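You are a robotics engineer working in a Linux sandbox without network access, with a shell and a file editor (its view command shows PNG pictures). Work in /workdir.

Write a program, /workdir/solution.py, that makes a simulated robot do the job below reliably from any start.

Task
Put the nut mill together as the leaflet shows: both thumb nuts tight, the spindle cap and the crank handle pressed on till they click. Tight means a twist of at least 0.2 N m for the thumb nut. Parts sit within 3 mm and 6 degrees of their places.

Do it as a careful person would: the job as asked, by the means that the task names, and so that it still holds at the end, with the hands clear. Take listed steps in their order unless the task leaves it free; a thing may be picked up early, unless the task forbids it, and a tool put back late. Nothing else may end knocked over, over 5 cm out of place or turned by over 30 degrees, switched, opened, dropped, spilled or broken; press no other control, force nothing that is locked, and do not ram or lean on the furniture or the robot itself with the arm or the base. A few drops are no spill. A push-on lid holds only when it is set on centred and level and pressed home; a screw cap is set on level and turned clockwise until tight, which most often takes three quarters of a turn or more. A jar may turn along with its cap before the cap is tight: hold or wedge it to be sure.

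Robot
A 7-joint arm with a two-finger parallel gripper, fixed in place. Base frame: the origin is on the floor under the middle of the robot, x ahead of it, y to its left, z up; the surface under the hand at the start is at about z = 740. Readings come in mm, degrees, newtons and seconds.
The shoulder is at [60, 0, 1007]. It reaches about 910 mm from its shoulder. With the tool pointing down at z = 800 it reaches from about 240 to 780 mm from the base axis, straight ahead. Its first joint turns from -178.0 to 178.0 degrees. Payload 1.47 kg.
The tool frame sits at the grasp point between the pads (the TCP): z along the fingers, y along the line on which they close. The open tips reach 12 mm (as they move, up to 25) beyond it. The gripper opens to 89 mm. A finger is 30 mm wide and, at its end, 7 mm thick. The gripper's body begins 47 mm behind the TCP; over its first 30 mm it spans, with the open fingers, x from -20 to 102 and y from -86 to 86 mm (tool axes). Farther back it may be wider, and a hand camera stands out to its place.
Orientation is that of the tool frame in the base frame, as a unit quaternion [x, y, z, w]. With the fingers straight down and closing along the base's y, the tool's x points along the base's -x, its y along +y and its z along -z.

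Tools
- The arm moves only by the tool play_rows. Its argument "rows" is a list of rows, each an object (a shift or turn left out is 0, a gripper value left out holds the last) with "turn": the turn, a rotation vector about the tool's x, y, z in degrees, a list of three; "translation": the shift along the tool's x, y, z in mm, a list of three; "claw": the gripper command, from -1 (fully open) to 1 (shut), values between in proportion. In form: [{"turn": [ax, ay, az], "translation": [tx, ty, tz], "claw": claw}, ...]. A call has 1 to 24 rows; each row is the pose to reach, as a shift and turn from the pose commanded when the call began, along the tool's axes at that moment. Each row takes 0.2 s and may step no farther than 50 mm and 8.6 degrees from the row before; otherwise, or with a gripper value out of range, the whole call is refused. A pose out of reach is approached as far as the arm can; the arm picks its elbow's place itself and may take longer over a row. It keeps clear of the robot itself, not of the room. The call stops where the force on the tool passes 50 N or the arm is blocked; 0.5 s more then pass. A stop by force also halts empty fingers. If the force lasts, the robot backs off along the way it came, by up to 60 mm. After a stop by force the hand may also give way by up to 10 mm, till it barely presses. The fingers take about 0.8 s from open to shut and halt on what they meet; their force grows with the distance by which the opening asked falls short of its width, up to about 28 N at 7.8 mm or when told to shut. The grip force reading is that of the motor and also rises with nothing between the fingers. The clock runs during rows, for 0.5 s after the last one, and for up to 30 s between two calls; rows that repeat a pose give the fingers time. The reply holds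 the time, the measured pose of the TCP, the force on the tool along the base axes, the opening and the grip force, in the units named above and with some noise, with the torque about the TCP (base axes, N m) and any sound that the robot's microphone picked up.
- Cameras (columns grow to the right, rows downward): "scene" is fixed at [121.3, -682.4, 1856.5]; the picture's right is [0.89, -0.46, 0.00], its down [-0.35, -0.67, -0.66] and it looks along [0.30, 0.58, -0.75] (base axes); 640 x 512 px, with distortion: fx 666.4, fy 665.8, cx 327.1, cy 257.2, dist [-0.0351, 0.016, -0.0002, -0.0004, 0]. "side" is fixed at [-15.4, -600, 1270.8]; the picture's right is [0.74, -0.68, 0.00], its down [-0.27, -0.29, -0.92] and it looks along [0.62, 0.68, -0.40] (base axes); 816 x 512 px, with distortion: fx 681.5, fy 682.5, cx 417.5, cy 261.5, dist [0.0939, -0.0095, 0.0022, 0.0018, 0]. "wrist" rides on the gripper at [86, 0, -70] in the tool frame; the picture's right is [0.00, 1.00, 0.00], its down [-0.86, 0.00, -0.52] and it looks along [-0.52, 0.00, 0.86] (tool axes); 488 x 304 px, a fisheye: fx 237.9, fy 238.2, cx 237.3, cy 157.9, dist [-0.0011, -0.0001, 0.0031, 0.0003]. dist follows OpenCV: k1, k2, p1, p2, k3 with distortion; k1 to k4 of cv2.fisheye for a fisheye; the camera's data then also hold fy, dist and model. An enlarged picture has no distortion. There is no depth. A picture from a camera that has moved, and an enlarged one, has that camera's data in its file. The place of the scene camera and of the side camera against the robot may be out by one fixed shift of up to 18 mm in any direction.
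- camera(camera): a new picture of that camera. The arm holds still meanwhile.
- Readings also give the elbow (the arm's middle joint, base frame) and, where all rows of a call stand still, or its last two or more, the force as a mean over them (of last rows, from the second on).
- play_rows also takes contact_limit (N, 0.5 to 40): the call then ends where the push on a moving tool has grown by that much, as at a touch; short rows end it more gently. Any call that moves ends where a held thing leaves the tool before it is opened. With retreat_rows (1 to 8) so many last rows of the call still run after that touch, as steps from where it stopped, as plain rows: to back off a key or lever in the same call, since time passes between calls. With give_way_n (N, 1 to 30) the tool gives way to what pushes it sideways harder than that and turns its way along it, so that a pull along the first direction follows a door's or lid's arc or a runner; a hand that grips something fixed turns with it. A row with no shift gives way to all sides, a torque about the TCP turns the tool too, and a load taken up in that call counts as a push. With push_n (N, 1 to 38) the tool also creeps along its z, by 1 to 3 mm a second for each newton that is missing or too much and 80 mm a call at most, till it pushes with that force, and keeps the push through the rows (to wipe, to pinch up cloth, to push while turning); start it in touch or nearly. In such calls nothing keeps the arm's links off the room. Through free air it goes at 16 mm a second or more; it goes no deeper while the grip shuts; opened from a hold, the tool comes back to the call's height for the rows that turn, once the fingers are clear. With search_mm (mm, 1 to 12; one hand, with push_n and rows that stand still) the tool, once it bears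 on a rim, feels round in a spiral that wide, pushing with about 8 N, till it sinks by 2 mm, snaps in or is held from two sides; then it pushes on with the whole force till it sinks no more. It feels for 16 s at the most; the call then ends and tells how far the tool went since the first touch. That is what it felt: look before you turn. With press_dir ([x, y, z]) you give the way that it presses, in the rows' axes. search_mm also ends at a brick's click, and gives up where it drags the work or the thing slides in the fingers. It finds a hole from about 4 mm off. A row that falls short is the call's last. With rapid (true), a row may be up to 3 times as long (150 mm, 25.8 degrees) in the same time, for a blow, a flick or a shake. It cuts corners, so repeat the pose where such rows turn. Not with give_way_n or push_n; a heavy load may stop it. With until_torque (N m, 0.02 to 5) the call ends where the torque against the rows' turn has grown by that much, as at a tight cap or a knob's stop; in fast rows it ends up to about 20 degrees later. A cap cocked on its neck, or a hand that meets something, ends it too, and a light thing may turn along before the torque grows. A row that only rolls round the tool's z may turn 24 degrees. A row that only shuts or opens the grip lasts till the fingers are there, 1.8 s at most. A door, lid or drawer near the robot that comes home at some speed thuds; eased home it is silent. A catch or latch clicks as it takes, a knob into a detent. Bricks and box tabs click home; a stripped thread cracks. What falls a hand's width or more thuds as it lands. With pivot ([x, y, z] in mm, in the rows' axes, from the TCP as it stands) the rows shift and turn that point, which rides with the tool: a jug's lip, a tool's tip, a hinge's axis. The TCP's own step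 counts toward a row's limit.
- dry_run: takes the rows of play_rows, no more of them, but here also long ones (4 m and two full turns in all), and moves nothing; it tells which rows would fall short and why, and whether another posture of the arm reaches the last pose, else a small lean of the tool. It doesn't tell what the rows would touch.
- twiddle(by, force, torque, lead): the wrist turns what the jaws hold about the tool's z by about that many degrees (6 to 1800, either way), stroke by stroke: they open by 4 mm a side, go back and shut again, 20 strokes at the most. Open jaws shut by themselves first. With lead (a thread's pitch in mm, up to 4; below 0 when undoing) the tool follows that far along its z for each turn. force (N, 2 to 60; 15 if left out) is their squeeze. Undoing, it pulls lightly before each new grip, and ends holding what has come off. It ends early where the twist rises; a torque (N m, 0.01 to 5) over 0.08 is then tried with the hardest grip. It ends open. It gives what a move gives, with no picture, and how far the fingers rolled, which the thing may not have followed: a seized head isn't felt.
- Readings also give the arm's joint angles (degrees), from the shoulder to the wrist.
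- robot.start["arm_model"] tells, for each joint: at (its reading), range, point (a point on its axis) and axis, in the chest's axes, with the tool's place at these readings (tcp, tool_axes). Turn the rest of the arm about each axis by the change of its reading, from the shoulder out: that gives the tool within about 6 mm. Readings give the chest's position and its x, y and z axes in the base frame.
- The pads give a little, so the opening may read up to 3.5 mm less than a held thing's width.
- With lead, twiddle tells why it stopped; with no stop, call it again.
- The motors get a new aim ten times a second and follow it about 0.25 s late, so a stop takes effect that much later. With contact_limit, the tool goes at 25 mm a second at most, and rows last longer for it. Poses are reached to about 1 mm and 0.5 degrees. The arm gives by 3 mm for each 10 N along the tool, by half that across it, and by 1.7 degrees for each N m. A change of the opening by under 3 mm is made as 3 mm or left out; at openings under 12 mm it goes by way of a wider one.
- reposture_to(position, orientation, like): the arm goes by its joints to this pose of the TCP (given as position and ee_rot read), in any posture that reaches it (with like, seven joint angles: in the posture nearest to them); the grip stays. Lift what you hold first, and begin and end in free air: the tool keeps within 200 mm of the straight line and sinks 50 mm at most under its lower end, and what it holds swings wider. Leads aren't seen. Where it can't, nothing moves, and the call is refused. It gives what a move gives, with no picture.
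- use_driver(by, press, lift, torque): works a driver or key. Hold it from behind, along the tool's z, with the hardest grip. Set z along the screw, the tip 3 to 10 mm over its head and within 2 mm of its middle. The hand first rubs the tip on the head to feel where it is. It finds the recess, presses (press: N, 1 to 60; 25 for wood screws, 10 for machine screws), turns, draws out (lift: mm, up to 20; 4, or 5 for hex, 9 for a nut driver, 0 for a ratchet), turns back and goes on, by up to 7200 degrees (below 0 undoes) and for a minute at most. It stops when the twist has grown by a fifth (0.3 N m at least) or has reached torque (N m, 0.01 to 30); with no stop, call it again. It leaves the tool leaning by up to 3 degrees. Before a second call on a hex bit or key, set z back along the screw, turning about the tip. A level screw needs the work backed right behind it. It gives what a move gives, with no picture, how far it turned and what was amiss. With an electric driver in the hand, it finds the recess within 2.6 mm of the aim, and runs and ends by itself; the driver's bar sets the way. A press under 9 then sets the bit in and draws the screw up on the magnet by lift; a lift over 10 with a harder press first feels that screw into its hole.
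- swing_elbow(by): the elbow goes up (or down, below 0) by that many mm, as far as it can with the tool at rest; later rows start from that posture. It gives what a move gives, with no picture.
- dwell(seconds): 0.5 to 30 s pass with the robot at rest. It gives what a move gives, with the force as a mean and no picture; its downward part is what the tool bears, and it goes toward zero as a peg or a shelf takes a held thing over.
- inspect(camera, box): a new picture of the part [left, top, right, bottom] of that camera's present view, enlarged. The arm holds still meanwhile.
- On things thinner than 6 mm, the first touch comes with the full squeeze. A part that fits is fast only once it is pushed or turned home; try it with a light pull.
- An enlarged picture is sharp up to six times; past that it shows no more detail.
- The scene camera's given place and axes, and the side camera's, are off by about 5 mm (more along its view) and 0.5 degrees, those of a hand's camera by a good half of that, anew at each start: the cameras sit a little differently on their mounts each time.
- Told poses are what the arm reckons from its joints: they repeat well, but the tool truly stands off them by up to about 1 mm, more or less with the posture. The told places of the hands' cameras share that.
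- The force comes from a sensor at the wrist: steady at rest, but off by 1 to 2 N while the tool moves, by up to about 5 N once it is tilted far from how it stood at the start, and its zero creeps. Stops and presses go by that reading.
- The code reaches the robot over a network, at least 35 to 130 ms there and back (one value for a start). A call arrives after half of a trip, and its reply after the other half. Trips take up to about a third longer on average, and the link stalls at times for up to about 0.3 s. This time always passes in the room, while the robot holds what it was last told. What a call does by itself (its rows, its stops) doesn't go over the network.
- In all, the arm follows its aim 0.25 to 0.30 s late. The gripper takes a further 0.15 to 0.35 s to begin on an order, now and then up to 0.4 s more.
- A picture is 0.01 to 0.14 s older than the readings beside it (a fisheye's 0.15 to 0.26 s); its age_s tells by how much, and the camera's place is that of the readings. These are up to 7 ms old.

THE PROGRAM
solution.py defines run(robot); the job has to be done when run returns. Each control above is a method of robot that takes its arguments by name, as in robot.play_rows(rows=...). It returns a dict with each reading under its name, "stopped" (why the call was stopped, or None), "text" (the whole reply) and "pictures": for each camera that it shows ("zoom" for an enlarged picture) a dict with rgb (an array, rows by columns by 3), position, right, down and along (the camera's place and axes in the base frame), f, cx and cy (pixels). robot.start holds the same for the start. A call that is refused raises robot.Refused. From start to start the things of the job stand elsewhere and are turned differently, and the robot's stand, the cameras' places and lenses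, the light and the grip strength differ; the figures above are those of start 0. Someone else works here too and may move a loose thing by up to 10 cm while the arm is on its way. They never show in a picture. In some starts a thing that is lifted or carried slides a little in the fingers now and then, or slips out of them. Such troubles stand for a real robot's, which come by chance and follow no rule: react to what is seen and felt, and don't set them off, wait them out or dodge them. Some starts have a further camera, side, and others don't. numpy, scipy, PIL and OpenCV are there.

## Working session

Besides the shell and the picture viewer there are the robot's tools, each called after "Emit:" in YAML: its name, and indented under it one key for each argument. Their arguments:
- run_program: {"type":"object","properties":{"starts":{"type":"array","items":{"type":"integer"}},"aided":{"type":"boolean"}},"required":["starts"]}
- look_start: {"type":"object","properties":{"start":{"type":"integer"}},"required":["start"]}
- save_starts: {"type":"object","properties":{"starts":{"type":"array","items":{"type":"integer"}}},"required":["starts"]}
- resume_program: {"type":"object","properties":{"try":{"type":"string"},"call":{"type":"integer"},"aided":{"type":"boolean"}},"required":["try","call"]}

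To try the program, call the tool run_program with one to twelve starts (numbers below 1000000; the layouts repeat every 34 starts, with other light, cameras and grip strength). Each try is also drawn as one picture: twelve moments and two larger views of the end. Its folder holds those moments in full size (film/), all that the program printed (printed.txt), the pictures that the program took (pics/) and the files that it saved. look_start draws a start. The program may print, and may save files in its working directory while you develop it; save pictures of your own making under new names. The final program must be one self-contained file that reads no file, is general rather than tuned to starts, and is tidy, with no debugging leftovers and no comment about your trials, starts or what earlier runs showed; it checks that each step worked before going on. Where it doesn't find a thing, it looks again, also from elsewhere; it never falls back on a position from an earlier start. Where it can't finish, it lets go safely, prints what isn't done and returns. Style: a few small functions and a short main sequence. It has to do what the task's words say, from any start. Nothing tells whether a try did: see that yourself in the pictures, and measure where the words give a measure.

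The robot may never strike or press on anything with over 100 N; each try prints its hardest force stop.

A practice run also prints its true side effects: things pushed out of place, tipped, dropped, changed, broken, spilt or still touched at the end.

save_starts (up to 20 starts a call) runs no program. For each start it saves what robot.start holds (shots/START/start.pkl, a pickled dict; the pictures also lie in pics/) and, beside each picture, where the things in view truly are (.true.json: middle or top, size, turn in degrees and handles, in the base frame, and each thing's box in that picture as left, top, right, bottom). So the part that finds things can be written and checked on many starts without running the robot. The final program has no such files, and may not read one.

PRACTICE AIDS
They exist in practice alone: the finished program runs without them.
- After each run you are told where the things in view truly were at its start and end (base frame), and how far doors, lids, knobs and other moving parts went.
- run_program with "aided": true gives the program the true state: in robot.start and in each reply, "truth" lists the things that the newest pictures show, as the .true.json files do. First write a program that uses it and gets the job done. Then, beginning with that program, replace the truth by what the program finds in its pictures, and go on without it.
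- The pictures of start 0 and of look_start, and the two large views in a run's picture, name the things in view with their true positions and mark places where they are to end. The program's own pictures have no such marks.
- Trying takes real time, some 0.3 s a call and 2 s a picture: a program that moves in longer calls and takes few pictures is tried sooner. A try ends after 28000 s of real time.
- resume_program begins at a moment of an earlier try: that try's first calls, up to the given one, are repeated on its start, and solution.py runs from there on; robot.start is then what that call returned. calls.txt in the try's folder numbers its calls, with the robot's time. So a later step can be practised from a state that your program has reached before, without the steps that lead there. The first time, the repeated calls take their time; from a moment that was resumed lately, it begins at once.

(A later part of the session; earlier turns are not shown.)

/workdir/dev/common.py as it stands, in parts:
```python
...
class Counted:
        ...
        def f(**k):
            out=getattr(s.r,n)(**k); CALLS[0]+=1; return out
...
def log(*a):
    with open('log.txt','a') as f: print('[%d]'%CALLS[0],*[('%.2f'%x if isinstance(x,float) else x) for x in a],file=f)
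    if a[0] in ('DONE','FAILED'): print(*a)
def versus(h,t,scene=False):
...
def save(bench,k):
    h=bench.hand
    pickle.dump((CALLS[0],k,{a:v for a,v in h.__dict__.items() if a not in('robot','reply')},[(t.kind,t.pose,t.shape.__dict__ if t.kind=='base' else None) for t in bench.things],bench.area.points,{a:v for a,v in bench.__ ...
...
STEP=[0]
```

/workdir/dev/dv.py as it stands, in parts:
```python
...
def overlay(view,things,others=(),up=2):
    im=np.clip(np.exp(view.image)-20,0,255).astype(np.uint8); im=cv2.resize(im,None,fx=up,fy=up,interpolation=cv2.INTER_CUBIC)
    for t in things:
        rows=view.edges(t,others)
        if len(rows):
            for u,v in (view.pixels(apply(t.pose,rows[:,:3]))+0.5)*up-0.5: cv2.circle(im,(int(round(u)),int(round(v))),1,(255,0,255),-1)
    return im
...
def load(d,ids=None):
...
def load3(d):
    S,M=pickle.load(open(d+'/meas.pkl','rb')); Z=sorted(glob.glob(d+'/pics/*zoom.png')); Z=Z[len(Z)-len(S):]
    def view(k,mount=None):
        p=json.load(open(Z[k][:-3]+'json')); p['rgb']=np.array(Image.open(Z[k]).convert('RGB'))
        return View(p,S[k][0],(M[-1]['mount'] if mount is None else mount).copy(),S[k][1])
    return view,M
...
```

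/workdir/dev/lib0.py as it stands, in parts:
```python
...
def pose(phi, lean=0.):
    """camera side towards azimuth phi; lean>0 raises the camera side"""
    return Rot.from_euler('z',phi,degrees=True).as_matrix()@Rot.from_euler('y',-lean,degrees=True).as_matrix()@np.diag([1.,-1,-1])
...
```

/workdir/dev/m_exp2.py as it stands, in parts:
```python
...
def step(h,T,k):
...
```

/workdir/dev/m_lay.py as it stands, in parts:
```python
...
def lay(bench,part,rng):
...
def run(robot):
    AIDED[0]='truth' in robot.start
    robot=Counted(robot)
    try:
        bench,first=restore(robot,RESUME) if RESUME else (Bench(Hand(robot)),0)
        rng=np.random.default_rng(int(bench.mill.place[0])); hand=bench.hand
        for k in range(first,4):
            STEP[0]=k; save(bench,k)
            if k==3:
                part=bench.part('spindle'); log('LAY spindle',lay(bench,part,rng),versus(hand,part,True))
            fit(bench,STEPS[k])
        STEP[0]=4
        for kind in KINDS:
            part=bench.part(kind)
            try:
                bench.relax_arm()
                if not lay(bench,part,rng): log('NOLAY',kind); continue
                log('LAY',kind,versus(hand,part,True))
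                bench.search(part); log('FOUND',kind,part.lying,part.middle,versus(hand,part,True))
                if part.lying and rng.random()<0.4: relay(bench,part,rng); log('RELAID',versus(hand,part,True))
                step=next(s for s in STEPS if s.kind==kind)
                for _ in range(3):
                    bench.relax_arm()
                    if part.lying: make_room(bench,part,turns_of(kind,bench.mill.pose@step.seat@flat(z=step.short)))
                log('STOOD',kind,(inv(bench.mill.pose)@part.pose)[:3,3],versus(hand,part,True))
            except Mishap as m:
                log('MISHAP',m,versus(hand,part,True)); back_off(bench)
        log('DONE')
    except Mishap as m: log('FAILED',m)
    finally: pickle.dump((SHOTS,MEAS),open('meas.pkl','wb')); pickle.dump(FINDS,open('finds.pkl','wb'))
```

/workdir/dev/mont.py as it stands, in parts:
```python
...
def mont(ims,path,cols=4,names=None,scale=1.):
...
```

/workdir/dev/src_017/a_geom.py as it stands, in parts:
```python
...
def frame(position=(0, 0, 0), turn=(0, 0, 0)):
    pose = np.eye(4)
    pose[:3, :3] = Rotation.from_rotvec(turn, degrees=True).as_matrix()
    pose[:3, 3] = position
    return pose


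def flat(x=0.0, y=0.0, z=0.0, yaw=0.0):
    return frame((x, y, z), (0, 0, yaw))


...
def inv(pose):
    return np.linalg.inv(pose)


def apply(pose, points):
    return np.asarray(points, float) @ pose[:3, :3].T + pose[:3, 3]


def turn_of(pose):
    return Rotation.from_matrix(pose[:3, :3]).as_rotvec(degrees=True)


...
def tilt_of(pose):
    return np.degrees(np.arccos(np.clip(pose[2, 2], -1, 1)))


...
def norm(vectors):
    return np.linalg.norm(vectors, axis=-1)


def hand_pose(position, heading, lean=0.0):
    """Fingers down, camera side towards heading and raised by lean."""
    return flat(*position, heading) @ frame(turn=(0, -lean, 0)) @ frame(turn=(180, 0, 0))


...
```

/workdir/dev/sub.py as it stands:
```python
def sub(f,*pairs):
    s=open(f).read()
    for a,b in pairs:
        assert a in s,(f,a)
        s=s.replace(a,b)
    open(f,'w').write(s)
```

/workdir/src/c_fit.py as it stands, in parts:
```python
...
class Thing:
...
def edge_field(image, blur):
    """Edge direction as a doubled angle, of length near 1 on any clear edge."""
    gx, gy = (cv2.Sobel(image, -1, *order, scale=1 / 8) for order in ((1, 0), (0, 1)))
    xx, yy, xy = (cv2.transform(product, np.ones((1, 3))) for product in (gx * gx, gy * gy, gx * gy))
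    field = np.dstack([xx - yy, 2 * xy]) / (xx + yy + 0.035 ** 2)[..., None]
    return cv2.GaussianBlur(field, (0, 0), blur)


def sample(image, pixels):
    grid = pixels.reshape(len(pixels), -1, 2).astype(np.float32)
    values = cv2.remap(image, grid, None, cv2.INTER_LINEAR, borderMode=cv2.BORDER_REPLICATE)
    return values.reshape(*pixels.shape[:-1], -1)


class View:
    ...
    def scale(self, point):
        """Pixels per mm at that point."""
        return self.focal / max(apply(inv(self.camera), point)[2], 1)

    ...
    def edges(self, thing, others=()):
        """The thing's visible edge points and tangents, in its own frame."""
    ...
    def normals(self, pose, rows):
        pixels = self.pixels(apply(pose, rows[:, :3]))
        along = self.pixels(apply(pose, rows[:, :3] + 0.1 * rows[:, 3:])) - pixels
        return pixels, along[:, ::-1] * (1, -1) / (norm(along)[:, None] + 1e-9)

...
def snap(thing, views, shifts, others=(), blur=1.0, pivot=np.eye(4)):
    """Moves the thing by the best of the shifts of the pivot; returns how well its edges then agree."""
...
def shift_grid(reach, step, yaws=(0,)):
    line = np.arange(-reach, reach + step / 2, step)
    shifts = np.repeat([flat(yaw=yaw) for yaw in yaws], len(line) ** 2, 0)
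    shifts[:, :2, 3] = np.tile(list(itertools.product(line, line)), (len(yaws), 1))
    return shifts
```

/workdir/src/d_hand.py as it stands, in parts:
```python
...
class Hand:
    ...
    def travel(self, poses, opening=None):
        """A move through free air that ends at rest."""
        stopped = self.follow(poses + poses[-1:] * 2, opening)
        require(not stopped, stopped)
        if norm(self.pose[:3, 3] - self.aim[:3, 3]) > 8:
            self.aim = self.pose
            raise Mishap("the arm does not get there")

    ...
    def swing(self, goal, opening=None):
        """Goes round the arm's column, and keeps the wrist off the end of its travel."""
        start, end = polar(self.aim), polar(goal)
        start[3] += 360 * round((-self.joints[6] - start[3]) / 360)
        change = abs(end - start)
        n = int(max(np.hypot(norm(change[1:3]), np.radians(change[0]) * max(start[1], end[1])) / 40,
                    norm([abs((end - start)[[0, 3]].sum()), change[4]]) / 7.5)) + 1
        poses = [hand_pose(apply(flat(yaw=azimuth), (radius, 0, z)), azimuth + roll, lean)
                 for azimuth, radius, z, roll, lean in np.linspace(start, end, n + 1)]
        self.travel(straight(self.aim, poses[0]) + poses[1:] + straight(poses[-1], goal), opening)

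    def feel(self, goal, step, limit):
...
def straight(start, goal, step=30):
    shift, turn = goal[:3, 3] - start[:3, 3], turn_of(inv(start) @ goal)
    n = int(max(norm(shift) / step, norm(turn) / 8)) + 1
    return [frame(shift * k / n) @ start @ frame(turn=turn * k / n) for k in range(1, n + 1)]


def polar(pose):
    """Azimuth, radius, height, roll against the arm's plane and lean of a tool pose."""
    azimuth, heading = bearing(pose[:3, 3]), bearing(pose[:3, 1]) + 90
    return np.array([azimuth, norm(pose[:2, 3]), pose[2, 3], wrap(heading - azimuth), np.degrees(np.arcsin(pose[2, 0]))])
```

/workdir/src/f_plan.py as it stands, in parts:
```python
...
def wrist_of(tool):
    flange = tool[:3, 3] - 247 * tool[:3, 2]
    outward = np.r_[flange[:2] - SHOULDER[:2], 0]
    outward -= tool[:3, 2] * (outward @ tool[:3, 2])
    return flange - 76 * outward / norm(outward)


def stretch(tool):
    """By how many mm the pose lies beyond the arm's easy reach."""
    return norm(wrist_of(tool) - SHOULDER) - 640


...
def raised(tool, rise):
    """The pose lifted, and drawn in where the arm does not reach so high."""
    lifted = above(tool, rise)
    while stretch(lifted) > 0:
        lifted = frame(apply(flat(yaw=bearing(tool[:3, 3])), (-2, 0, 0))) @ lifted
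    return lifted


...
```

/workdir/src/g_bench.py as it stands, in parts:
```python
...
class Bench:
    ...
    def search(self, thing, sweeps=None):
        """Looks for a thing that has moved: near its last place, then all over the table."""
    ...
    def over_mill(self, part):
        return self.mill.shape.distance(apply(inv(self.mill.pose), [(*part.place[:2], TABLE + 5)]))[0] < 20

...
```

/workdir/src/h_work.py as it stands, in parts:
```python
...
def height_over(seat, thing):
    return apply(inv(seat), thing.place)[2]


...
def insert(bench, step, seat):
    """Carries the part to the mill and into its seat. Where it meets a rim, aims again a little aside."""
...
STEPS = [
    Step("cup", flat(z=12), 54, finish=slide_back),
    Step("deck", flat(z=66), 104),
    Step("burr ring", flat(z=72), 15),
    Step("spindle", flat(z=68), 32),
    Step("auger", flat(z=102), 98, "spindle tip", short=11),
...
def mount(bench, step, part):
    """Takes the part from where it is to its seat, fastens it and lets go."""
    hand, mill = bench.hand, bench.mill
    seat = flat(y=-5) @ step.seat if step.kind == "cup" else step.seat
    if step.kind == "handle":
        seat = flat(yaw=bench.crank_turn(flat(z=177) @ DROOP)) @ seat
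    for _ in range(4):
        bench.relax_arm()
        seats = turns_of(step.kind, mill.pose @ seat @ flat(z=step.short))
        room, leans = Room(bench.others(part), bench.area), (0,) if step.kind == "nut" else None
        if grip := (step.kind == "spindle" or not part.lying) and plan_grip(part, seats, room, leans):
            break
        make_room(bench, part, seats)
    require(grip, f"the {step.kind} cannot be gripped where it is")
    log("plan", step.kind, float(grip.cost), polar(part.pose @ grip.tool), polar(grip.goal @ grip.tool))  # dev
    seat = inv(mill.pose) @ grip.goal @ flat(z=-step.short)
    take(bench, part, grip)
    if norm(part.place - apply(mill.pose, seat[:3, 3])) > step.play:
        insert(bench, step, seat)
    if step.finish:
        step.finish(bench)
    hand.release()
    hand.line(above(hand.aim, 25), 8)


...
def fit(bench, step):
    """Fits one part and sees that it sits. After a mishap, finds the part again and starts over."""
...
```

Emit:
run_program:
  starts: [0,1,4,6]
  aided: true

```text
start 0: the program ran to its end; ended at 413 s after 281 calls; force stops 0; side effects: none; picture: runs/019_start0/film.png
truly, at the start (base frame, mm): nut mill base middle [516.0, 129.0, 825.0], turned -91.0 degrees; meal cup middle [450.0, 320.0, 764.0], turned -72.0 degrees; mill deck middle [675.0, 301.0, 750.0], turned -90.0 degrees; burr ring middle [389.0, 82.0, 754.0], turned -139.0 degrees; burr spindle middle [718.0, 194.0, 813.0], turned -88.0 degrees; feed auger middle [547.0, -166.0, 756.0], turned -84.0 degrees; copper hopper middle [736.0, -177.0, 766.0], turned -127.0 degrees; spacer sleeve middle [658.0, -84.0, 777.0], turned -66.0 degrees; spacer sleeve middle [726.0, -26.0, 777.0], turned -116.0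 degrees; mill bridge middle [673.0, 80.0, 744.0], turned -85.0 degrees; blue thrust collar middle [452.0, -71.0, 746.0], turned 178.0 degrees; red setting ring middle [602.0, -61.0, 745.0], turned 143.0 degrees; mill crank middle [530.0, -25.0, 756.0], turned 83.0 degrees; thumb nut middle [424.0, -23.0, 747.0], turned 171.0 degrees; thumb nut middle [385.0, 150.0, 747.0], turned 12.0 degrees; spindle cap middle [673.0, -25.0, 749.0], turned 26.0 degrees
truly, at the end (base frame, mm): nut mill base middle [516.0, 129.0, 825.0], turned -91.0 degrees; meal cup middle [505.0, 129.0, 776.0], turned -91.0 degrees; mill deck middle [516.0, 129.0, 816.0], turned -91.0 degrees; burr ring middle [517.0, 129.0, 826.0], turned -140.0 degrees; burr spindle middle [428.0, 257.0, 750.0], turned -51.0 degrees; feed auger middle [547.0, -166.0, 756.0], turned -84.0 degrees; copper hopper middle [736.0, -177.0, 766.0], turned -127.0 degrees; spacer sleeve middle [658.0, -84.0, 777.0], turned -66.0 degrees; spacer sleeve middle [726.0, -26.0, 777.0], turned -116.0 degrees; mill bridge middle [673.0, 80.0, 744.0], turned -85.0 degrees; blue thrust collar middle [452.0, -71.0, 746.0], turned 178.0 degrees; red setting ring middle [602.0, -61.0, 745.0], turned 143.0 degrees; mill crank middle [530.0, -25.0, 756.0], turned 83.0 degrees; thumb nut middle [424.0, -23.0, 747.0], turned 171.0 degrees; thumb nut middle [385.0, 150.0, 747.0], turned 12.0 degrees; spindle cap middle [673.0, -25.0, 749.0], turned 26.0 degrees
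the spindle is not at its place; looking again
FAILED the spindle cannot be found

start 1: the program ran to its end; ended at 306 s after 180 calls; force stops 0; side effects: mill spindle is still touched; picture: runs/019_start1/film.png
truly, at the start (base frame, mm): nut mill base middle [438.0, 68.0, 825.0], turned 107.0 degrees; meal cup middle [648.0, 264.0, 764.0], turned -82.0 degrees; mill deck middle [785.0, 252.0, 750.0], turned -83.0 degrees; burr ring middle [619.0, -122.0, 754.0], turned 4.0 degrees; burr spindle middle [819.0, 133.0, 813.0], turned -87.0 degrees; feed auger middle [501.0, -212.0, 756.0], turned -140.0 degrees; copper hopper middle [751.0, -184.0, 766.0], turned -86.0 degrees; spacer sleeve middle [826.0, 28.0, 777.0], turned -99.0 degrees; spacer sleeve middle [751.0, -116.0, 777.0], turned -84.0 degrees; mill bridge middle [738.0, 19.0, 744.0], turned 93.0 degrees; blue thrust collar middle [684.0, -87.0, 746.0], turned -73.0 degrees; red setting ring middle [592.0, -197.0, 745.0], turned -143.0 degrees; mill crank middle [494.0, -79.0, 756.0], turned -61.0 degrees; thumb nut middle [513.0, 229.0, 747.0], turned 50.0 degrees; thumb nut middle [563.0, 79.0, 747.0], turned -73.0 degrees; spindle cap middle [565.0, -17.0, 749.0], turned 170.0 degrees
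truly, at the end (base frame, mm): nut mill base middle [438.0, 68.0, 825.0], turned 107.0 degrees; meal cup middle [449.0, 71.0, 776.0], turned 108.0 degrees; mill deck middle [439.0, 67.0, 816.0], turned -72.0 degrees; burr ring middle [440.0, 67.0, 826.0], turned -54.0 degrees; burr spindle middle [828.0, 118.0, 1065.0], turned -81.0 degrees; feed auger middle [501.0, -212.0, 756.0], turned -140.0 degrees; copper hopper middle [751.0, -184.0, 766.0], turned -86.0 degrees; spacer sleeve middle [826.0, 28.0, 777.0], turned -99.0 degrees; spacer sleeve middle [751.0, -116.0, 777.0], turned -84.0 degrees; mill bridge middle [738.0, 19.0, 744.0], turned 93.0 degrees; blue thrust collar middle [684.0, -87.0, 746.0], turned -73.0 degrees; red setting ring middle [592.0, -197.0, 745.0], turned -143.0 degrees; mill crank middle [494.0, -79.0, 756.0], turned -61.0 degrees; thumb nut middle [513.0, 229.0, 747.0], turned 50.0 degrees; thumb nut middle [563.0, 79.0, 747.0], turned -73.0 degrees; spindle cap middle [565.0, -17.0, 749.0], turned 170.0 degrees
FAILED the arm does not get there

start 4: the program ran to its end; ended at 901 s after 653 calls; force stops 0; side effects: none; picture: runs/019_start4/film.png
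truly, at the start (base frame, mm): nut mill base middle [530.0, 60.0, 825.0], turned -90.0 degrees; meal cup middle [345.0, 183.0, 764.0], turned -33.0 degrees; mill deck middle [664.0, 256.0, 750.0], turned -100.0 degrees; burr ring middle [374.0, -23.0, 754.0], turned 45.0 degrees; burr spindle middle [715.0, 89.0, 813.0], turned -90.0 degrees; feed auger middle [677.0, -121.0, 756.0], turned 55.0 degrees; copper hopper middle [731.0, -224.0, 766.0], turned -127.0 degrees; spacer sleeve middle [692.0, -33.0, 777.0], turned -78.0 degrees; spacer sleeve middle [736.0, -121.0, 777.0], turned -71.0 degrees; mill bridge middle [651.0, 73.0, 744.0], turned -93.0 degrees; blue thrust collar middle [449.0, -212.0, 746.0], turned 92.0 degrees; red setting ring middle [291.0, -185.0, 745.0], turned -60.0 degrees; mill crank middle [614.0, -178.0, 756.0], turned -1.0 degrees; thumb nut middle [500.0, 250.0, 747.0], turned -51.0 degrees; thumb nut middle [565.0, -46.0, 747.0], turned 149.0 degrees; spindle cap middle [491.0, -243.0, 749.0], turned -22.0 degrees
truly, at the end (base frame, mm): nut mill base middle [530.0, 60.0, 825.0], turned -90.0 degrees; meal cup middle [519.0, 59.0, 776.0], turned -90.0 degrees; mill deck middle [530.0, 60.0, 816.0], turned -90.0 degrees; burr ring middle [530.0, 60.0, 826.0], turned 90.0 degrees; burr spindle middle [378.0, 115.0, 750.0], turned -171.0 degrees; feed auger middle [677.0, -121.0, 756.0], turned 55.0 degrees; copper hopper middle [731.0, -224.0, 766.0], turned -127.0 degrees; spacer sleeve middle [692.0, -33.0, 777.0], turned -78.0 degrees; spacer sleeve middle [736.0, -121.0, 777.0], turned -71.0 degrees; mill bridge middle [651.0, 73.0, 744.0], turned -93.0 degrees; blue thrust collar middle [449.0, -212.0, 746.0], turned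 92.0 degrees; red setting ring middle [291.0, -185.0, 745.0], turned -60.0 degrees; mill crank middle [614.0, -178.0, 756.0], turned -1.0 degrees; thumb nut middle [500.0, 250.0, 747.0], turned -51.0 degrees; thumb nut middle [565.0, -46.0, 747.0], turned 149.0 degrees; spindle cap middle [491.0, -243.0, 749.0], turned -22.0 degrees
the part has slipped out of the fingers; looking again
the cup does not go in; looking again
the part has slipped out of the fingers; looking again
the spindle is not at its place; looking again
the spindle is not at its place; looking again
the spindle is not at its place; looking again
the spindle is not at its place; looking again
the spindle is not at its place; looking again
the spindle is not at its place; looking again
the spindle is not at its place; looking again
the spindle is not at its place; looking again
FAILED the spindle could not be fitted

start 6: the program ran to its end; ended at 480 s after 315 calls; force stops 0; side effects: none; picture: runs/019_start6/film.png
truly, at the start (base frame, mm): nut mill base middle [593.0, 10.0, 825.0], turned -97.0 degrees; meal cup middle [575.0, 258.0, 764.0], turned -91.0 degrees; mill deck middle [738.0, 246.0, 750.0], turned -98.0 degrees; burr ring middle [700.0, -121.0, 754.0], turned 103.0 degrees; burr spindle middle [668.0, 135.0, 813.0], turned -127.0 degrees; feed auger middle [619.0, -107.0, 756.0], turned -162.0 degrees; copper hopper middle [784.0, -219.0, 766.0], turned -150.0 degrees; spacer sleeve middle [779.0, -6.0, 777.0], turned -72.0 degrees; spacer sleeve middle [696.0, -34.0, 777.0], turned -73.0 degrees; mill bridge middle [758.0, 98.0, 744.0], turned -71.0 degrees; blue thrust collar middle [461.0, 149.0, 746.0], turned -179.0 degrees; red setting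 ring middle [491.0, -207.0, 745.0], turned -174.0 degrees; mill crank middle [470.0, 5.0, 756.0], turned -57.0 degrees; thumb nut middle [390.0, 110.0, 747.0], turned 11.0 degrees; thumb nut middle [571.0, 125.0, 747.0], turned 152.0 degrees; spindle cap middle [587.0, -190.0, 749.0], turned -35.0 degrees
truly, at the end (base frame, mm): nut mill base middle [593.0, 10.0, 825.0], turned -97.0 degrees; meal cup middle [582.0, 12.0, 776.0], turned -97.0 degrees; mill deck middle [593.0, 10.0, 816.0], turned -96.0 degrees; burr ring middle [594.0, 10.0, 826.0], turned -158.0 degrees; burr spindle middle [647.0, 273.0, 750.0], turned 78.0 degrees; feed auger middle [619.0, -107.0, 756.0], turned -162.0 degrees; copper hopper middle [784.0, -219.0, 766.0], turned -150.0 degrees; spacer sleeve middle [779.0, -6.0, 777.0], turned -72.0 degrees; spacer sleeve middle [696.0, -34.0, 777.0], turned -73.0 degrees; mill bridge middle [758.0, 98.0, 744.0], turned -71.0 degrees; blue thrust collar middle [461.0, 149.0, 746.0], turned -179.0 degrees; red setting ring middle [491.0, -207.0, 745.0], turned -174.0 degrees; mill crank middle [470.0, 5.0, 756.0], turned -57.0 degrees; thumb nut middle [390.0, 110.0, 747.0], turned 11.0 degrees; thumb nut middle [571.0, 125.0, 747.0], turned 152.0 degrees; spindle cap middle [587.0, -190.0, 749.0], turned -35.0 degrees
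the spindle is not at its place; looking again
the spindle is not at its place; looking again
the spindle is not at its place; looking again
the spindle is not at its place; looking again
the spindle is not at its place; looking again
the spindle is not at its place; looking again
the spindle is not at its place; looking again
the spindle is not at its place; looking again
FAILED the spindle could not be fitted
```

```bash
cd /workdir; for n in 0 6; do echo == $n; sed -n '/LAY spindle/,$p' runs/019_start$n/log.txt | cut -c1-200 | head -14; done; echo == 1; tail -8 runs/019_start1/log.txt | cut -c1-200; echo == 4; sed -n '/=== step 0/,/=== step 1/p' runs/019_start4/log.txt | grep -v "feel" | cut -c1-190 | head -60
```

```text
== 0
[166] LAY spindle True TRUE [-126.4  -90.2  -12. ] tilt 95 yaw 40.0
[166] UNTWIST [70.7, -48.2, -46.8, 164.2, 2.1, 2.8, -42.3]
[168] plan spindle 6.79 [ 30.46 492.07 775.87  29.3   55.  ] [ 13.77 544.87 886.54 -14.9  -32.18]
[170]    see spindle 0.24 0.41 d [-1.7  -4.29 -2.45] turn [ 0.27 -1.01  0.05] err [ 1.1  1.9 10.7] t95
[171] MISHAP the spindle is not at its place False hand at [-118.    -95.13  284.9 ] TRUE [-126.4  -90.2  -12. ] tilt 95 yaw 40.0
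[185] find spindle [0.3  0.12 0.1 ] None None
[234] find spindle [0.33 0.24 0.24] None None
[280] find spindle [0.33 0.24 0.2 ] None None
[281] FAILED the spindle cannot be found
== 6
[165] LAY spindle True TRUE [-267.6   21.5  -13. ] tilt 95 yaw 175.0
[165] plan spindle 4.23 [ 23.28 696.15 778.9  -23.35  55.  ] [  0.9  605.25 886.47  -6.83 -32.5 ]
[167]    see spindle 0.29 0.47 d [-1.52 11.71 -2.23] turn [-0.76 -2.83 -0.13] err [ 1.8 -9.2 14. ] t95
[168] MISHAP the spindle is not at its place False hand at [-267.42   19.19  286.3 ] TRUE [-267.6   21.5  -13. ] tilt 95 yaw 175.0
[182] find spindle [0.41 0.38 0.27] [531.  656.  809.5] False
[183] plan spindle 9.19 [ 51.05 839.14 880.42  -6.05  30.  ] [  1.09 588.67 941.42  -7.06  30.  ]
[185]    see spindle 0.33 0.45 d [ 5.85 -4.61  3.39] turn [-0.  0.  0.] err [-114.5  391.    20. ] t95
[186] MISHAP the spindle is not at its place False hand at [-625.86 -134.74  287.3 ] TRUE [-267.6   21.5  -13. ] tilt 95 yaw 175.0
[200] find spindle [0.36 0.31 0.3 ] [647.   270.   754.62] True
[201] UNTWIST [35.1, 12.1, 32.0, 98.9, -11.8, 46.9, 12.5]
[203] plan spindle 7.00 [ 22.84 695.48 770.54 -22.84  35.  ] [  2.28 576.96 878.43 141.75 -59.5 ]
[205]    see spindle 0.28 0.47 d [2.15 4.91 1.46] turn [0.67 0.   0.05] err [ 2.6 -7.8  4.6] t95
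[206] MISHAP the spindle is not at its place False hand at [-263.17   19.83  285.  ] TRUE [-267.6   21.5  -13. ] tilt 95 yaw 175.0
[220] find spindle [0.45 0.38 0.25] [529.  656.  809.5] False
== 1
[168] === step 3 t 284.00
[170]    see spindle 0.53 0.72 d [ 0.91 -0.27 -0.52] turn [ 0. -0.  0.] err [0.  0.5 0. ] t0
[172]    see spindle 0.49 0.76 d [-0.99 -0.2   0.58] turn [ 0. -0. -0.] err [0.8 1.4 0. ] t0
[175]       feel False left [-0.14 -1.04 -1.02] f [0.2  0.2  0.27] 21.60
[176]    see spindle 0.52 0.65 d [ 2.56  0.06 -1.49] turn [ 0. -0. -0.] err [-0.8 -1.2  0. ] t0
[177]    grasped 10.00 [-0.06  0.37  0.29]
[179]       > ['out of reach, approached as far as the arm can: row 3 (row 3: the arm is stretched; short by 4.0 mm and 8.0 degrees)'] [ 0.2  0.3 -1.4] 10.00
[180] FAILED the arm does not get there
== 4
[60] === step 0 t 72.30
[60] plan cup 2.81 [ 25.33 362.9  801.49 -57.94  -0.  ] [  7.13 485.91 813.49 -97.03  -0.  ]
[63]    see cup 0.71 0.67 d [-0.18  1.88  0.  ] turn [ 0.   -0.    0.01] err [-0.4 -1.4 -0. ] t0
[65]    see cup 0.74 0.80 d [ 0.34 -0.09  0.  ] turn [0.   0.   0.05] err [-0.1 -1.5 -0. ] t0
[69]    see cup 0.77 0.83 d [0.38 0.19 0.  ] turn [0.   0.   0.05] err [ 0.1 -1.9 -0. ] t0
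[70]    grasped 4.80 [ 0.23  0.37 -0.07]
[73]    see cup 0.72 0.80 d [-0.19  0.66  0.07] turn [-0.    0.07  0.18] err [-1.6 -0.5 -0. ] t0
[73]    see cup 0.72 0.80 d [-0.2   0.66  0.11] turn [0.01 0.08 0.18] err [-1.6 -0.5 -0. ] t0
[74]    see base 0.71 0.91 d [0.96 1.11 0.01] turn [ 0.    0.   -0.02] err [ 0.1 -0.6  0. ] t0
[75]       > ['stopped in row 7: the held thing left the tool; the commanded pose is now the measured one'] [ 0.19  0.35 -0.42] 0.00
[76] MISHAP the part has slipped out of the fingers False hand at [ -1.28 -48.45 150.1 ] TRUE [ 1. -4. 12.] tilt 0 yaw 0.0
[79]    see cup 0.68 0.70 d [ 2.04  1.79 -1.24] turn [-0.12  0.02  0.34] err [ 2.3 -1.7  1.2] t0
[79]    see cup 0.50 0.57 d [ 0.08  0.02 -2.3 ] turn [-0.01  0.06  0.51] err [4.  0.3 2.3] t0
[80] SEAT cup 0.68 0.50 [ 2.05 -1.78  1.25] 0.30 TRUE [ 1. -4. 12.] tilt 0 yaw 0.0
[80] plan cup 3.67 [  6.71 487.74 814.83  83.71   0.02] [  7.03 484.7  813.49  83.05   0.  ]
[83]    see cup 0.82 0.65 d [ 4.28 -4.13 -0.02] turn [ 0.    0.   -0.11] err [-1.9  2.6  1.2] t0
[85]    see cup 0.83 0.82 d [1.75 0.1  0.  ] turn [ 0.    0.   -0.07] err [-1.8  4.4  1.2] t0
[89]    see cup 0.78 0.77 d [ 0.76 -0.07  0.  ] turn [ 0.    0.   -0.32] err [-1.9  5.1  1.2] t0
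[90]    grasped 4.80 [0.1  0.4  0.03]
[93]    see cup 0.42 0.63 d [-0.29 -0.24  0.83] turn [-0.09 -0.16 -0.2 ] err [-1.4  4.2  1.1] t0
[93]    see cup 0.41 0.60 d [0.39 0.62 1.8 ] turn [ 0.23 -0.05  0.56] err [-0.5  4.9  0.1] t0
[94]    see base 0.65 0.93 d [1.64 0.58 0.  ] turn [-0.   -0.   -0.01] err [0.6 1.  0. ] t0
[96]    see base 0.64 0.93 d [ 0.32 -0.11  0.  ] turn [-0.   -0.   -0.06] err [0.5 1.3 0. ] t0
[97]    see cup 0.44 0.68 d [-0.04 -0.04  0.03] turn [-0.03 -0.1   0.05] err [-1.6  4.6  0.5] t0
[97]    see cup 0.41 0.66 d [ 0.02 -0.21 -3.73] turn [-0.2   0.24 -0.2 ] err [-1.7  4.6  4.2] t0
[102]    lowered to 55.04
[106]    see base 0.62 0.89 d [-0.13  0.1  -0.  ] turn [-0.   -0.    0.05] err [0.6 1.2 0. ] t0
[107]    see cup 0.46 0.69 d [-0.08 -0.01  0.24] turn [-0.06 -0.1   0.01] err [-1.8  4.5  0.5] t0
[107]    see cup 0.42 0.64 d [-0.29 -0.32 -3.91] turn [-0.24  0.01 -0.4 ] err [-2.2  4.2  4.6] t0
[112]    lowered to 54.73
[116]    see base 0.62 0.92 d [ 0.08 -0.05  0.  ] turn [-0. -0. -0.] err [0.6 1.3 0. ] t0
[117]    see cup 0.44 0.71 d [-0.27 -0.13 -0.27] turn [ 0.03 -0.08 -0.26] err [-2.5  4.   2. ] t0
[117]    see cup 0.42 0.66 d [-0.05 -0.26 -4.33] turn [-0.29  0.14 -0.21] err [-2.6  4.2  6. ] t0
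[122]    lowered to 54.97
[126]    see base 0.64 0.92 d [ 0.   -0.04 -0.  ] turn [-0. -0.  0.] err [0.5 1.3 0. ] t0
[127]    see cup 0.44 0.68 d [0.08 0.13 0.09] turn [ 0.06 -0.07  0.19] err [-2.   3.8  0.5] t0
[127]    see cup 0.41 0.60 d [ 0.03 -0.22 -3.9 ] turn [-0.25  0.16 -0.14] err [-2.4  3.7  4.5] t0
[132]    lowered to 54.86
[136]    see base 0.62 0.93 d [0.31 0.12 0.01] turn [-0.   -0.    0.06] err [0.6 1.6 0. ] t0
[137]    see cup 0.45 0.72 d [-0.07 -0.    0.02] turn [ 0.06 -0.08 -0.01] err [-1.7  5.1  1.7] t1
[137]    see cup 0.41 0.66 d [ 0.01 -0.31 -3.92] turn [-0.33  0.25 -0.25] err [-2.   5.1  5.7] t1
[142]    lowered to 54.67
[146]    see base 0.64 0.91 d [-0.36  0.17 -0.  ] turn [-0.   -0.   -0.04] err [0.8 1.3 0. ] t0
[147]    see cup 0.44 0.69 d [-0.14  0.05 -0.14] turn [ 0.03 -0.1  -0.09] err [-1.8  4.3  0.2] t0
[147]    see cup 0.40 0.61 d [ 0.12 -0.12 -4.19] turn [-0.34  0.18 -0.05] err [-2.   4.5  4.2] t0
[152]    lowered to 54.56
[155] MISHAP the cup does not go in True hand at [  0.57 -50.01 137.2 ] TRUE [ 2.8 -4.  75. ] tilt 0 yaw 1.0
[158]    see cup 0.40 0.63 d [-0.1  -0.17 -0.02] turn [-0.12 -0.09 -0.03] err [-2.   4.5  1.7] t0
[158]    see cup 0.37 0.52 d [0.3  0.29 1.96] turn [ 0.04 -0.08  0.49] err [-1.6  5.  -0.3] t0
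[160]    see cup 0.57 0.72 d [ 0.05 -0.03  0.06] turn [-0.04  0.02  0.06] err [-1.8  4.3  2.2] t1
[160]    see cup 0.51 0.59 d [0.34 0.3  1.91] turn [ 0.04 -0.04  0.52] err [-1.5  4.7  0.3] t1
[168]    see cup 0.67 0.74 d [ 2.04 -2.03 -0.63] turn [ 0.01 -0.02  0.24] err [3.8 3.1 0.7] t0
[168]    see cup 0.41 0.49 d [ 0.14 -0.05 -4.69] turn [-0.   -0.06 -0.12] err [5.8 1.1 4.7] t0
[169] SEAT cup 0.67 0.41 [-2.01 -2.05  0.67] 0.20 TRUE [-0.2 -5.  12. ] tilt 0 yaw 1.0
[169] plan cup 3.67 [  7.41 488.82 814.15  82.92  -0.02] [  7.24 485.67 813.49  82.85  -0.  ]
[171]    see cup 0.82 0.65 d [-0.34 -5.16 -0.  ] turn [0.   0.   0.19] err [-1.4  2.7  0.7] t0
[173]    see cup 0.87 0.85 d [1.45 0.36 0.  ] turn [0.   0.   0.29] err [-1.1  4.1  0.7] t0
[177]    see cup 0.83 0.86 d [-0.58 -0.47 -0.  ] turn [-0.   -0.   -0.27] err [-1.5  3.5  0.7] t0
[178]    grasped 4.80 [-0.3   0.48  0.04]
[181]    see cup 0.44 0.55 d [ 0.06 -0.28  0.61] turn [-0.01 -0.03  0.13] err [-1.4  2.7  0.2] t0
```

```bash
cd /workdir; tail -6 runs/019_start1/calls.txt | cut -c1-250; python3 - <<'F'
import sys; sys.path.insert(0,'dev')
from dv import *
S,M=pickle.load(open('runs/019_start1/meas.pkl','rb'))
for p,o in S[-3:]: print(polar(p),stretch(p),wrist_of(p))
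F
cat dev/mont.py; ls runs/019_start4/o0[78]*.png runs/019_start4/o093*; python3 - <<'F'
import sys; sys.path.insert(0,'/workdir/dev')
from mont import *
import inspect; print(inspect.signature(mont) if 'mont' in dir() else dir())
F
```

```text
175 297.5 s play_rows
176 297.6 s inspect
177 299.1 s play_rows
178 302.1 s play_rows
179 303.5 s play_rows
180 306.4 s play_rows
[   8.96  807.56 1025.   -129.23  -29.86] -0.015651071453248733 [ 662.47   26.03 1221.32]
[   8.92  826.4   925.3  -129.14  -30.13] -8.33609378247968 [ 680.7    27.61 1120.88]
[   8.98  827.33  845.4  -129.19  -30.13] -16.922924085079103 [ 681.5    28.43 1040.94]
from PIL import Image, ImageDraw
import numpy as np
def mont(ims,path,cols=4,names=None,scale=1.):
    ims=[Image.fromarray(i) if isinstance(i,np.ndarray) else (Image.open(i).convert('RGB') if isinstance(i,str) else i) for i in ims]
    if scale!=1: ims=[i.resize((int(i.width*scale),int(i.height*scale)),Image.LANCZOS) for i in ims]
    w=max(i.width for i in ims); h=max(i.height for i in ims)
    im=Image.new('RGB',(w*min(cols,len(ims)),h*((len(ims)+cols-1)//cols))); d=ImageDraw.Draw(im)
    for k,i in enumerate(ims):
        im.paste(i,(k%cols*w,k//cols*h))
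        if names: d.text((k%cols*w+3,k//cols*h+3),str(names[k]),fill=(255,0,255))
    im.save(path)
runs/019_start4/o073_cup.png
runs/019_start4/o074_base.png
runs/019_start4/o079_cup.png
runs/019_start4/o083_cup.png
runs/019_start4/o085_cup.png
runs/019_start4/o089_cup.png
runs/019_start4/o093_cup.png
(ims, path, cols=4, names=None, scale=1.0)
```

```bash
cd /workdir; python3 - <<'F'
import sys; sys.path.insert(0,'dev')
from mont import *
mont(['runs/019_start4/o083_cup.png','runs/019_start4/o085_cup.png','runs/019_start4/o089_cup.png','runs/019_start4/o093_cup.png','runs/019_start0/o170_spindle.png','runs/019_start6/o205_spindle.png'],'pics/m.png',3,scale=0.9)
F
```

```text
(no output)
```

View /workdir/pics/m.png

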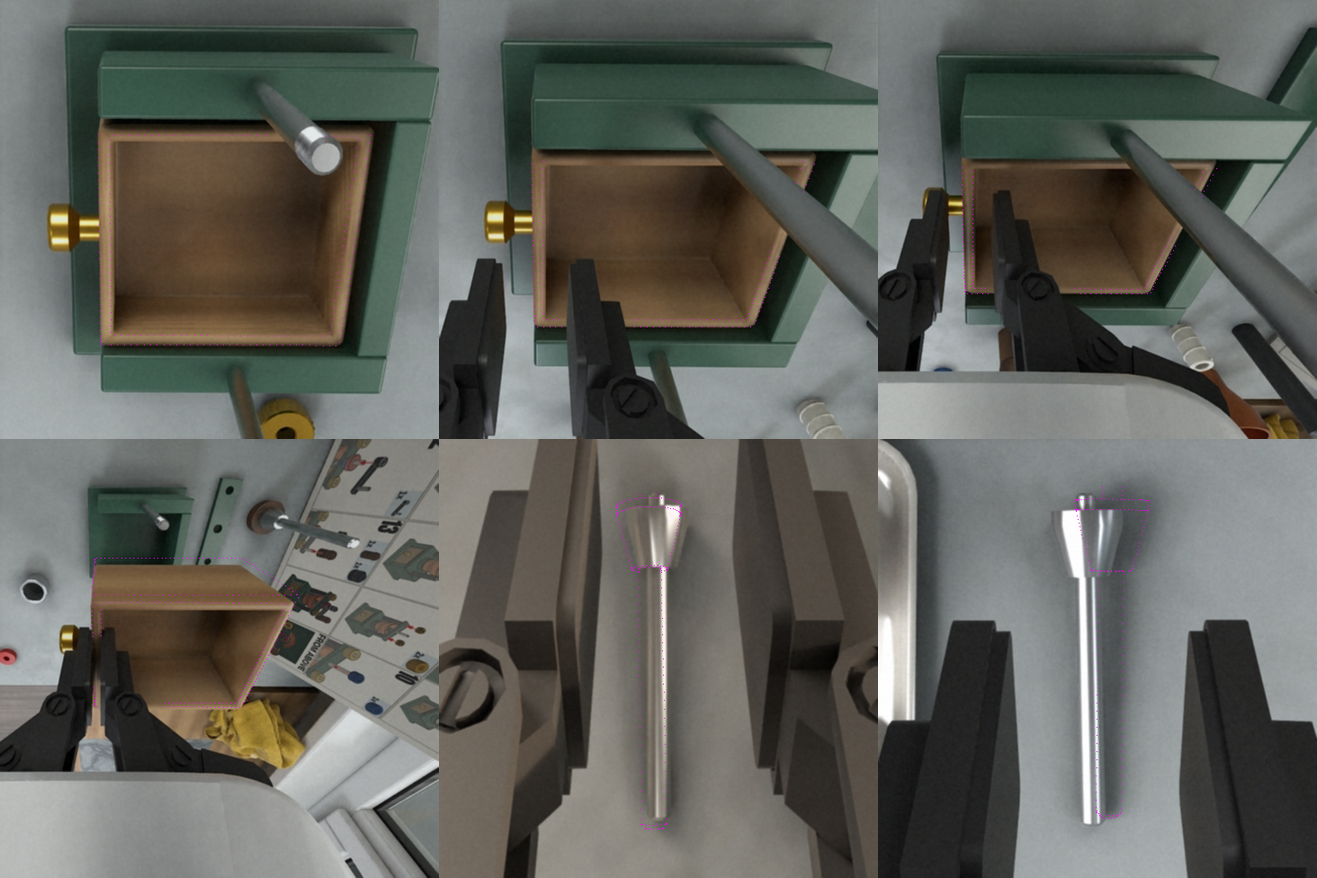

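```bash
cd /workdir; grep -n "left the tool" -B4 -A2 runs/019_start4/log.txt | tail -7 | cut -c1-200; for f in runs/01[5-9]*/log.txt; do d=$(dirname $f); awk -v d=$d '/grasped/{g=$1} /left the tool/{print d,g,$1,$6}' $f; done | while read d g s r; do g=${g//[\[\]]/}; s=${s//[\[\]]/}; echo $d grasp $g $(awk -v n=$g '$1==n{print $2}' $d/calls.txt) slip $s row $r $(awk -v n=$s '$1==n||$1==n+1{printf "%s ",$2}' $d/calls.txt); done
```

```text
120-[204]    see deck 0.69 0.90 d [ 0.42  0.23 -0.  ] turn [-0.   -0.   -0.04] err [ 0.8  0.3 -0. ] t0
121-[207]       feel False left [0.4  0.07 0.46] f [-0.47  0.63  0.05] 65.50
122-[208]    see deck 0.71 0.91 d [-0.12 -0.27  0.  ] turn [-0.   -0.   -0.08] err [ 0.5  0.5 -0. ] t0
123-[209]    grasped 54.00 [-0.8   0.62  0.39]
124:[210]       > ['heard: thud', 'stopped in row 9: the held thing left the tool; the commanded pose is now the measured one'] [-0.3  0.8  1. ] 0.00
125-[211] MISHAP the part has slipped out of the fingers False hand at [-194.25  135.57  210.1 ] TRUE [-196.  133.    0.] tilt 0 yaw -10.0
126-[226] find deck [0.77 0.17 0.16] [664.  256.  750.5] False
runs/015_start6 grasp 232 353.9 slip 233 row in 356.7 356.7
runs/015_start6 grasp 343 517.7 slip 344 row 5: 519.5 519.5
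runs/017_start11 grasp 101 174.9 slip 102 row 7: 177.0 177.1
runs/017_start12 grasp 121 214.7 slip 122 row 9: 217.3 217.4
runs/017_start15 grasp 413 969.4 slip 415 row in 974.9 975.0
runs/017_start2 grasp 499 1064.7 slip 500 row 7: 1066.7 1066.7
runs/017_start8 grasp 420 987.9 slip 422 row in 993.3 993.4
runs/019_start4 grasp 70 119.0 slip 75 row 7: 127.8 127.9
runs/019_start4 grasp 209 301.3 slip 210 row in 303.9 303.9
```

```bash
cd /workdir; cat > dev/t_x.py <<'F'
from dv import *
ims=[]
for d,call in (('019_start0',170),('019_start6',167),('019_start6',205),('019_start4',None)):
    view,M=load3('runs/'+d)
    ms=[m for m in M if m['kind']=='spindle' and tilt_of(m['before'])>45]
    m=next(m for m in ms if call in(None,m['call'])); v=view(m['shot'])
    t=Thing('spindle',m['before']); tr=[x for x in m['truth'] if x['name']=='burr spindle'][0]
    for blur in (1.2,.7,.4):
        t.pose=m['before']
        s=snap(t,[v],shift_grid(12,.7,np.arange(-8,8.1,.7)),[],blur,t.level); s=snap(t,[v],shift_grid(1,.25,np.arange(-1,1.1,.25)),[],blur,t.level)
        print(d,blur,round(s,2),apply(t.pose,(0,0,66))-tr['centre'],turn_of(t.pose@inv(m['before'])))
        if blur==.7: ims.append(overlay(v,[t],up=2)[:,250:750])
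mont(ims,'pics/m.png',4,scale=.75)
F
python3 dev/t_x.py
```

```text
019_start0 1.2 0.29 [-2.13  1.23 13.56] [ 0.  -0.   1.1]
019_start0 0.7 0.25 [-2.13  1.23 13.56] [ 0.  -0.   1.1]
019_start0 0.4 0.22 [-2.38  1.21 13.56] [ 0.   -0.    1.35]
019_start6 1.2 0.38 [ 1.54 -6.83 16.53] [-0.    0.   -4.05]
019_start6 0.7 0.31 [ 0.58 -7.33 16.53] [-0.    0.   -2.65]
019_start6 0.4 0.26 [-0.58 -0.08 16.53] [-0.   0.   1.8]
019_start6 1.2 0.34 [ 3.13 -7.55  0.07] [0.  0.  0.4]
019_start6 0.7 0.28 [ 2.68 -7.3   0.07] [ 0.   0.  -0.3]
019_start6 0.4 0.23 [ 2.66 -6.85  0.07] [0.  0.  0.1]
019_start4 1.2 0.21 [14.2   5.82 12.75] [-0.  -0.   9.1]
019_start4 0.7 0.21 [15.96  4.38 12.75] [-0.   -0.    8.85]
019_start4 0.4 0.2 [14.96  4.77 12.75] [ 0.   -0.    6.95]
```

View /workdir/pics/m.png

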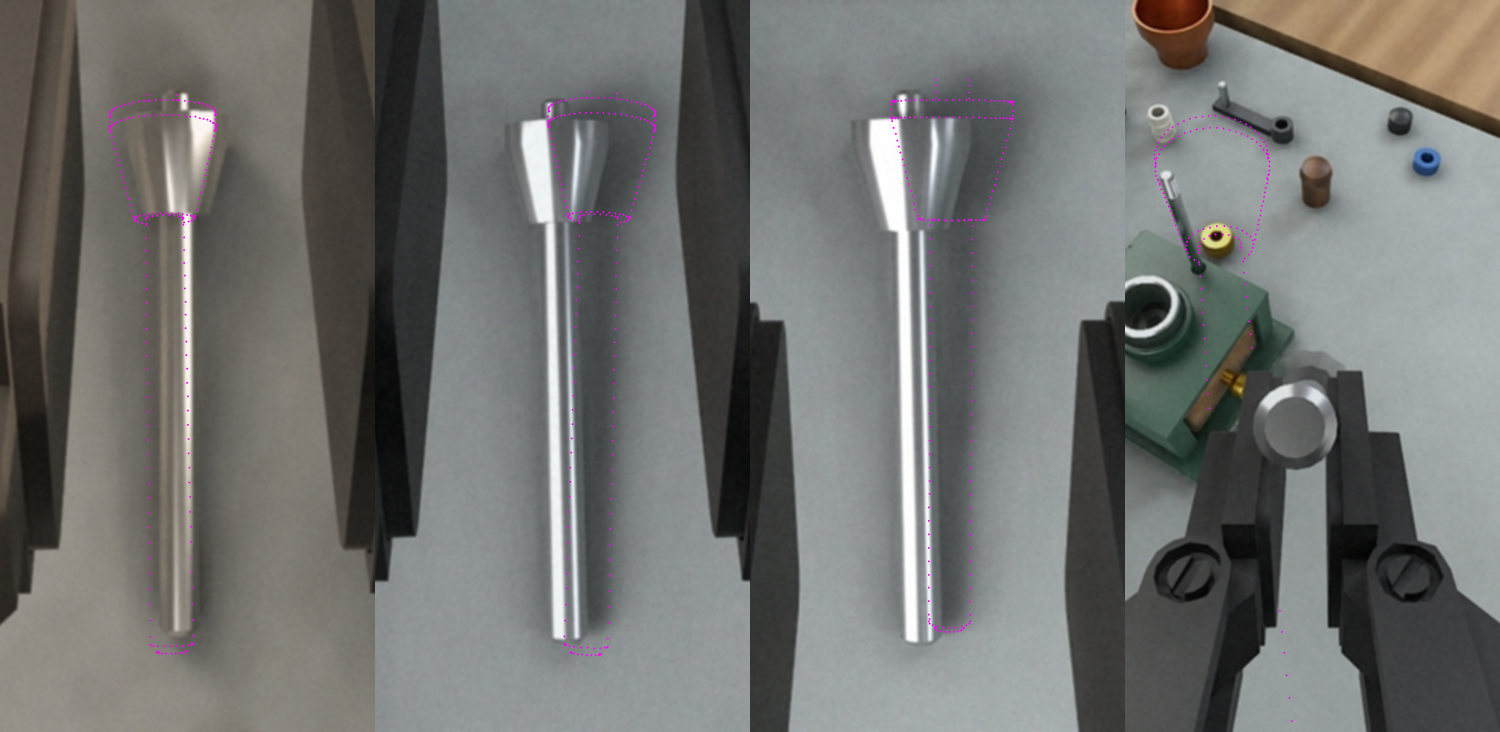

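```bash
cd /workdir; cat > dev/t_x.py <<'F'
from dv import *
view,M=load3('runs/019_start6')
m=next(m for m in M if m['call']==205); v=view(m['shot'])
t=Thing('spindle',m['before']); tr=[x for x in m['truth'] if x['name']=='burr spindle'][0]
t.pose=frame(tr['centre']-apply(t.pose,(0,0,66)))@t.pose
print(t.pose, v.scale(t.place))
rows=v.edges(t); px,n=v.normals(t.pose,rows); f=sample(edge_field(v.image,.8),px[None])[0]
sc=f[:,0]*(n[:,0]**2-n[:,1]**2)+f[:,1]*2*n[:,0]*n[:,1]
import collections; D=collections.defaultdict(list)
for tag,s in zip(v.tags,sc): D[tag].append(s)
for k,l in D.items(): print(k,len(l),np.round(np.mean(l),2),np.round(l[::3],1))
Image.fromarray(overlay(v,[t],up=2)[:,250:750]).save('pics/m.png')
F
python3 dev/t_x.py
```

```text
[[  0.08  -0.    -1.   712.8 ]
 [ -0.    -1.     0.   273.  ]
 [ -1.    -0.    -0.08 755.18]
 [  0.     0.     0.     1.  ]] 2.793332495009081
('circle', 14.5, 6, 0.0, 0.0) 37 -0.1 [-0.1 -0.  -0.  -0.2  0.   0.2 -0.6 -0.7 -0.   0.  -0.   0.  -0. ]
('circle', 14.5, 10, 0.0, 0.0) 32 -0.34 [-0.2 -0.1 -0.2 -0.  -0.9 -0.6 -0.4 -0.  -0.6 -0.3 -0. ]
('circle', 8, 34, 0.0, 0.0) 19 -0.01 [-0.1 -0.  -0.2 -0.3 -0.2  0.7 -0.2]
('circle', 5, 34, 0.0, 0.0) 9 -0.15 [-0.1 -0.3 -0.7]
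('circle', 5, 130.5, 0.0, 0.0) 12 -0.12 [ 0.1  0.2 -0.7 -0.5]
('circle', 3.5, 132, 0.0, 0.0) 11 0.56 [0.5 0.6 0.7 0.7]
('cone', 0.0, 0.0, 4, 0, 4, 6) 8 -0.09 [-0.4 -0.4  0.8]
('cone', 0.0, 0.0, 14.5, 6, 14.5, 10) 6 0.07 [-0.1 -0. ]
('cone', 0.0, 0.0, 14.5, 10, 8, 34) 32 0.33 [ 0.3 -0.2  0.   0.2  0.  -0.1  0.1  0.5  0.8  0.9  0.9]
('cone', 0.0, 0.0, 5, 34, 5, 130.5) 60 0.56 [ 0.  -0.   0.   0.1 -0.1  0.4  0.4  0.6  0.8  0.9  0.9  0.9  1.   1.   1.   0.9  0.9  0.8  0.5  0.5]
```

View /workdir/pics/m.png

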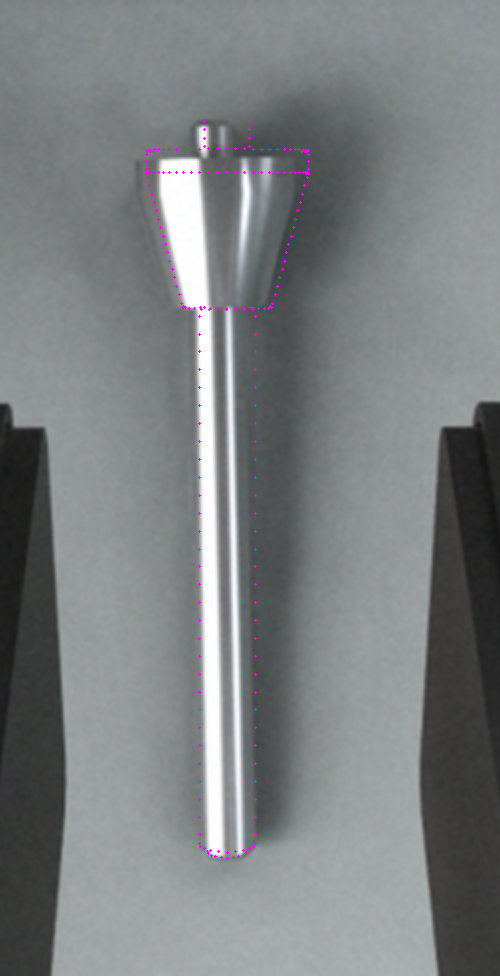

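```bash
cd /workdir; python3 - <<'F'
import sys; sys.path.insert(0,'dev')
from sub import sub
sub('src/d_hand.py',
('''        poses = [hand_pose(apply(flat(yaw=azimuth), (radius, 0, z)), azimuth + roll, lean)
                 for azimuth, radius, z, roll, lean in np.linspace(start, end, n + 1)]
        self.travel(straight(self.aim, poses[0]) + poses[1:] + straight(poses[-1], goal), opening)
''','''        way = [raised(hand_pose(apply(flat(yaw=azimuth), (radius, 0, z)), azimuth + roll, lean), 0)
               for azimuth, radius, z, roll, lean in np.linspace(start, end, n + 1)[1:-1]]
        self.travel([pose for leg in zip([self.aim] + way, way + [goal]) for pose in straight(*leg, 45)], opening)
'''))
sub('src/h_work.py',
('''    if norm(part.place - apply(mill.pose, seat[:3, 3])) > step.play:
''','''    if not (bench.over_mill(part) and height_over(mill.pose @ seat, part) < step.play):
'''))
sub('dev/m_lay.py',
('''        for k in range(first,4):
            STEP[0]=k; save(bench,k)
            if k==3:
                part=bench.part('spindle'); log('LAY spindle',lay(bench,part,rng),versus(hand,part,True))
            fit(bench,STEPS[k])
        STEP[0]=4
''',''),
('''        log('DONE')''','''        for k in range(first,4):
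            STEP[0]=k; save(bench,k)
            if k==3:
                part=bench.part('spindle'); log('LAY spindle',lay(bench,part,rng),versus(hand,part,True)); bench.search(part)
                mount(bench,STEPS[3],part); log('END',versus(hand,part,True))
            else: fit(bench,STEPS[k])
        log('DONE')'''))
F
bash dev/build.sh dev/common.py dev/m_lay.py
```

```text
(no output)
```

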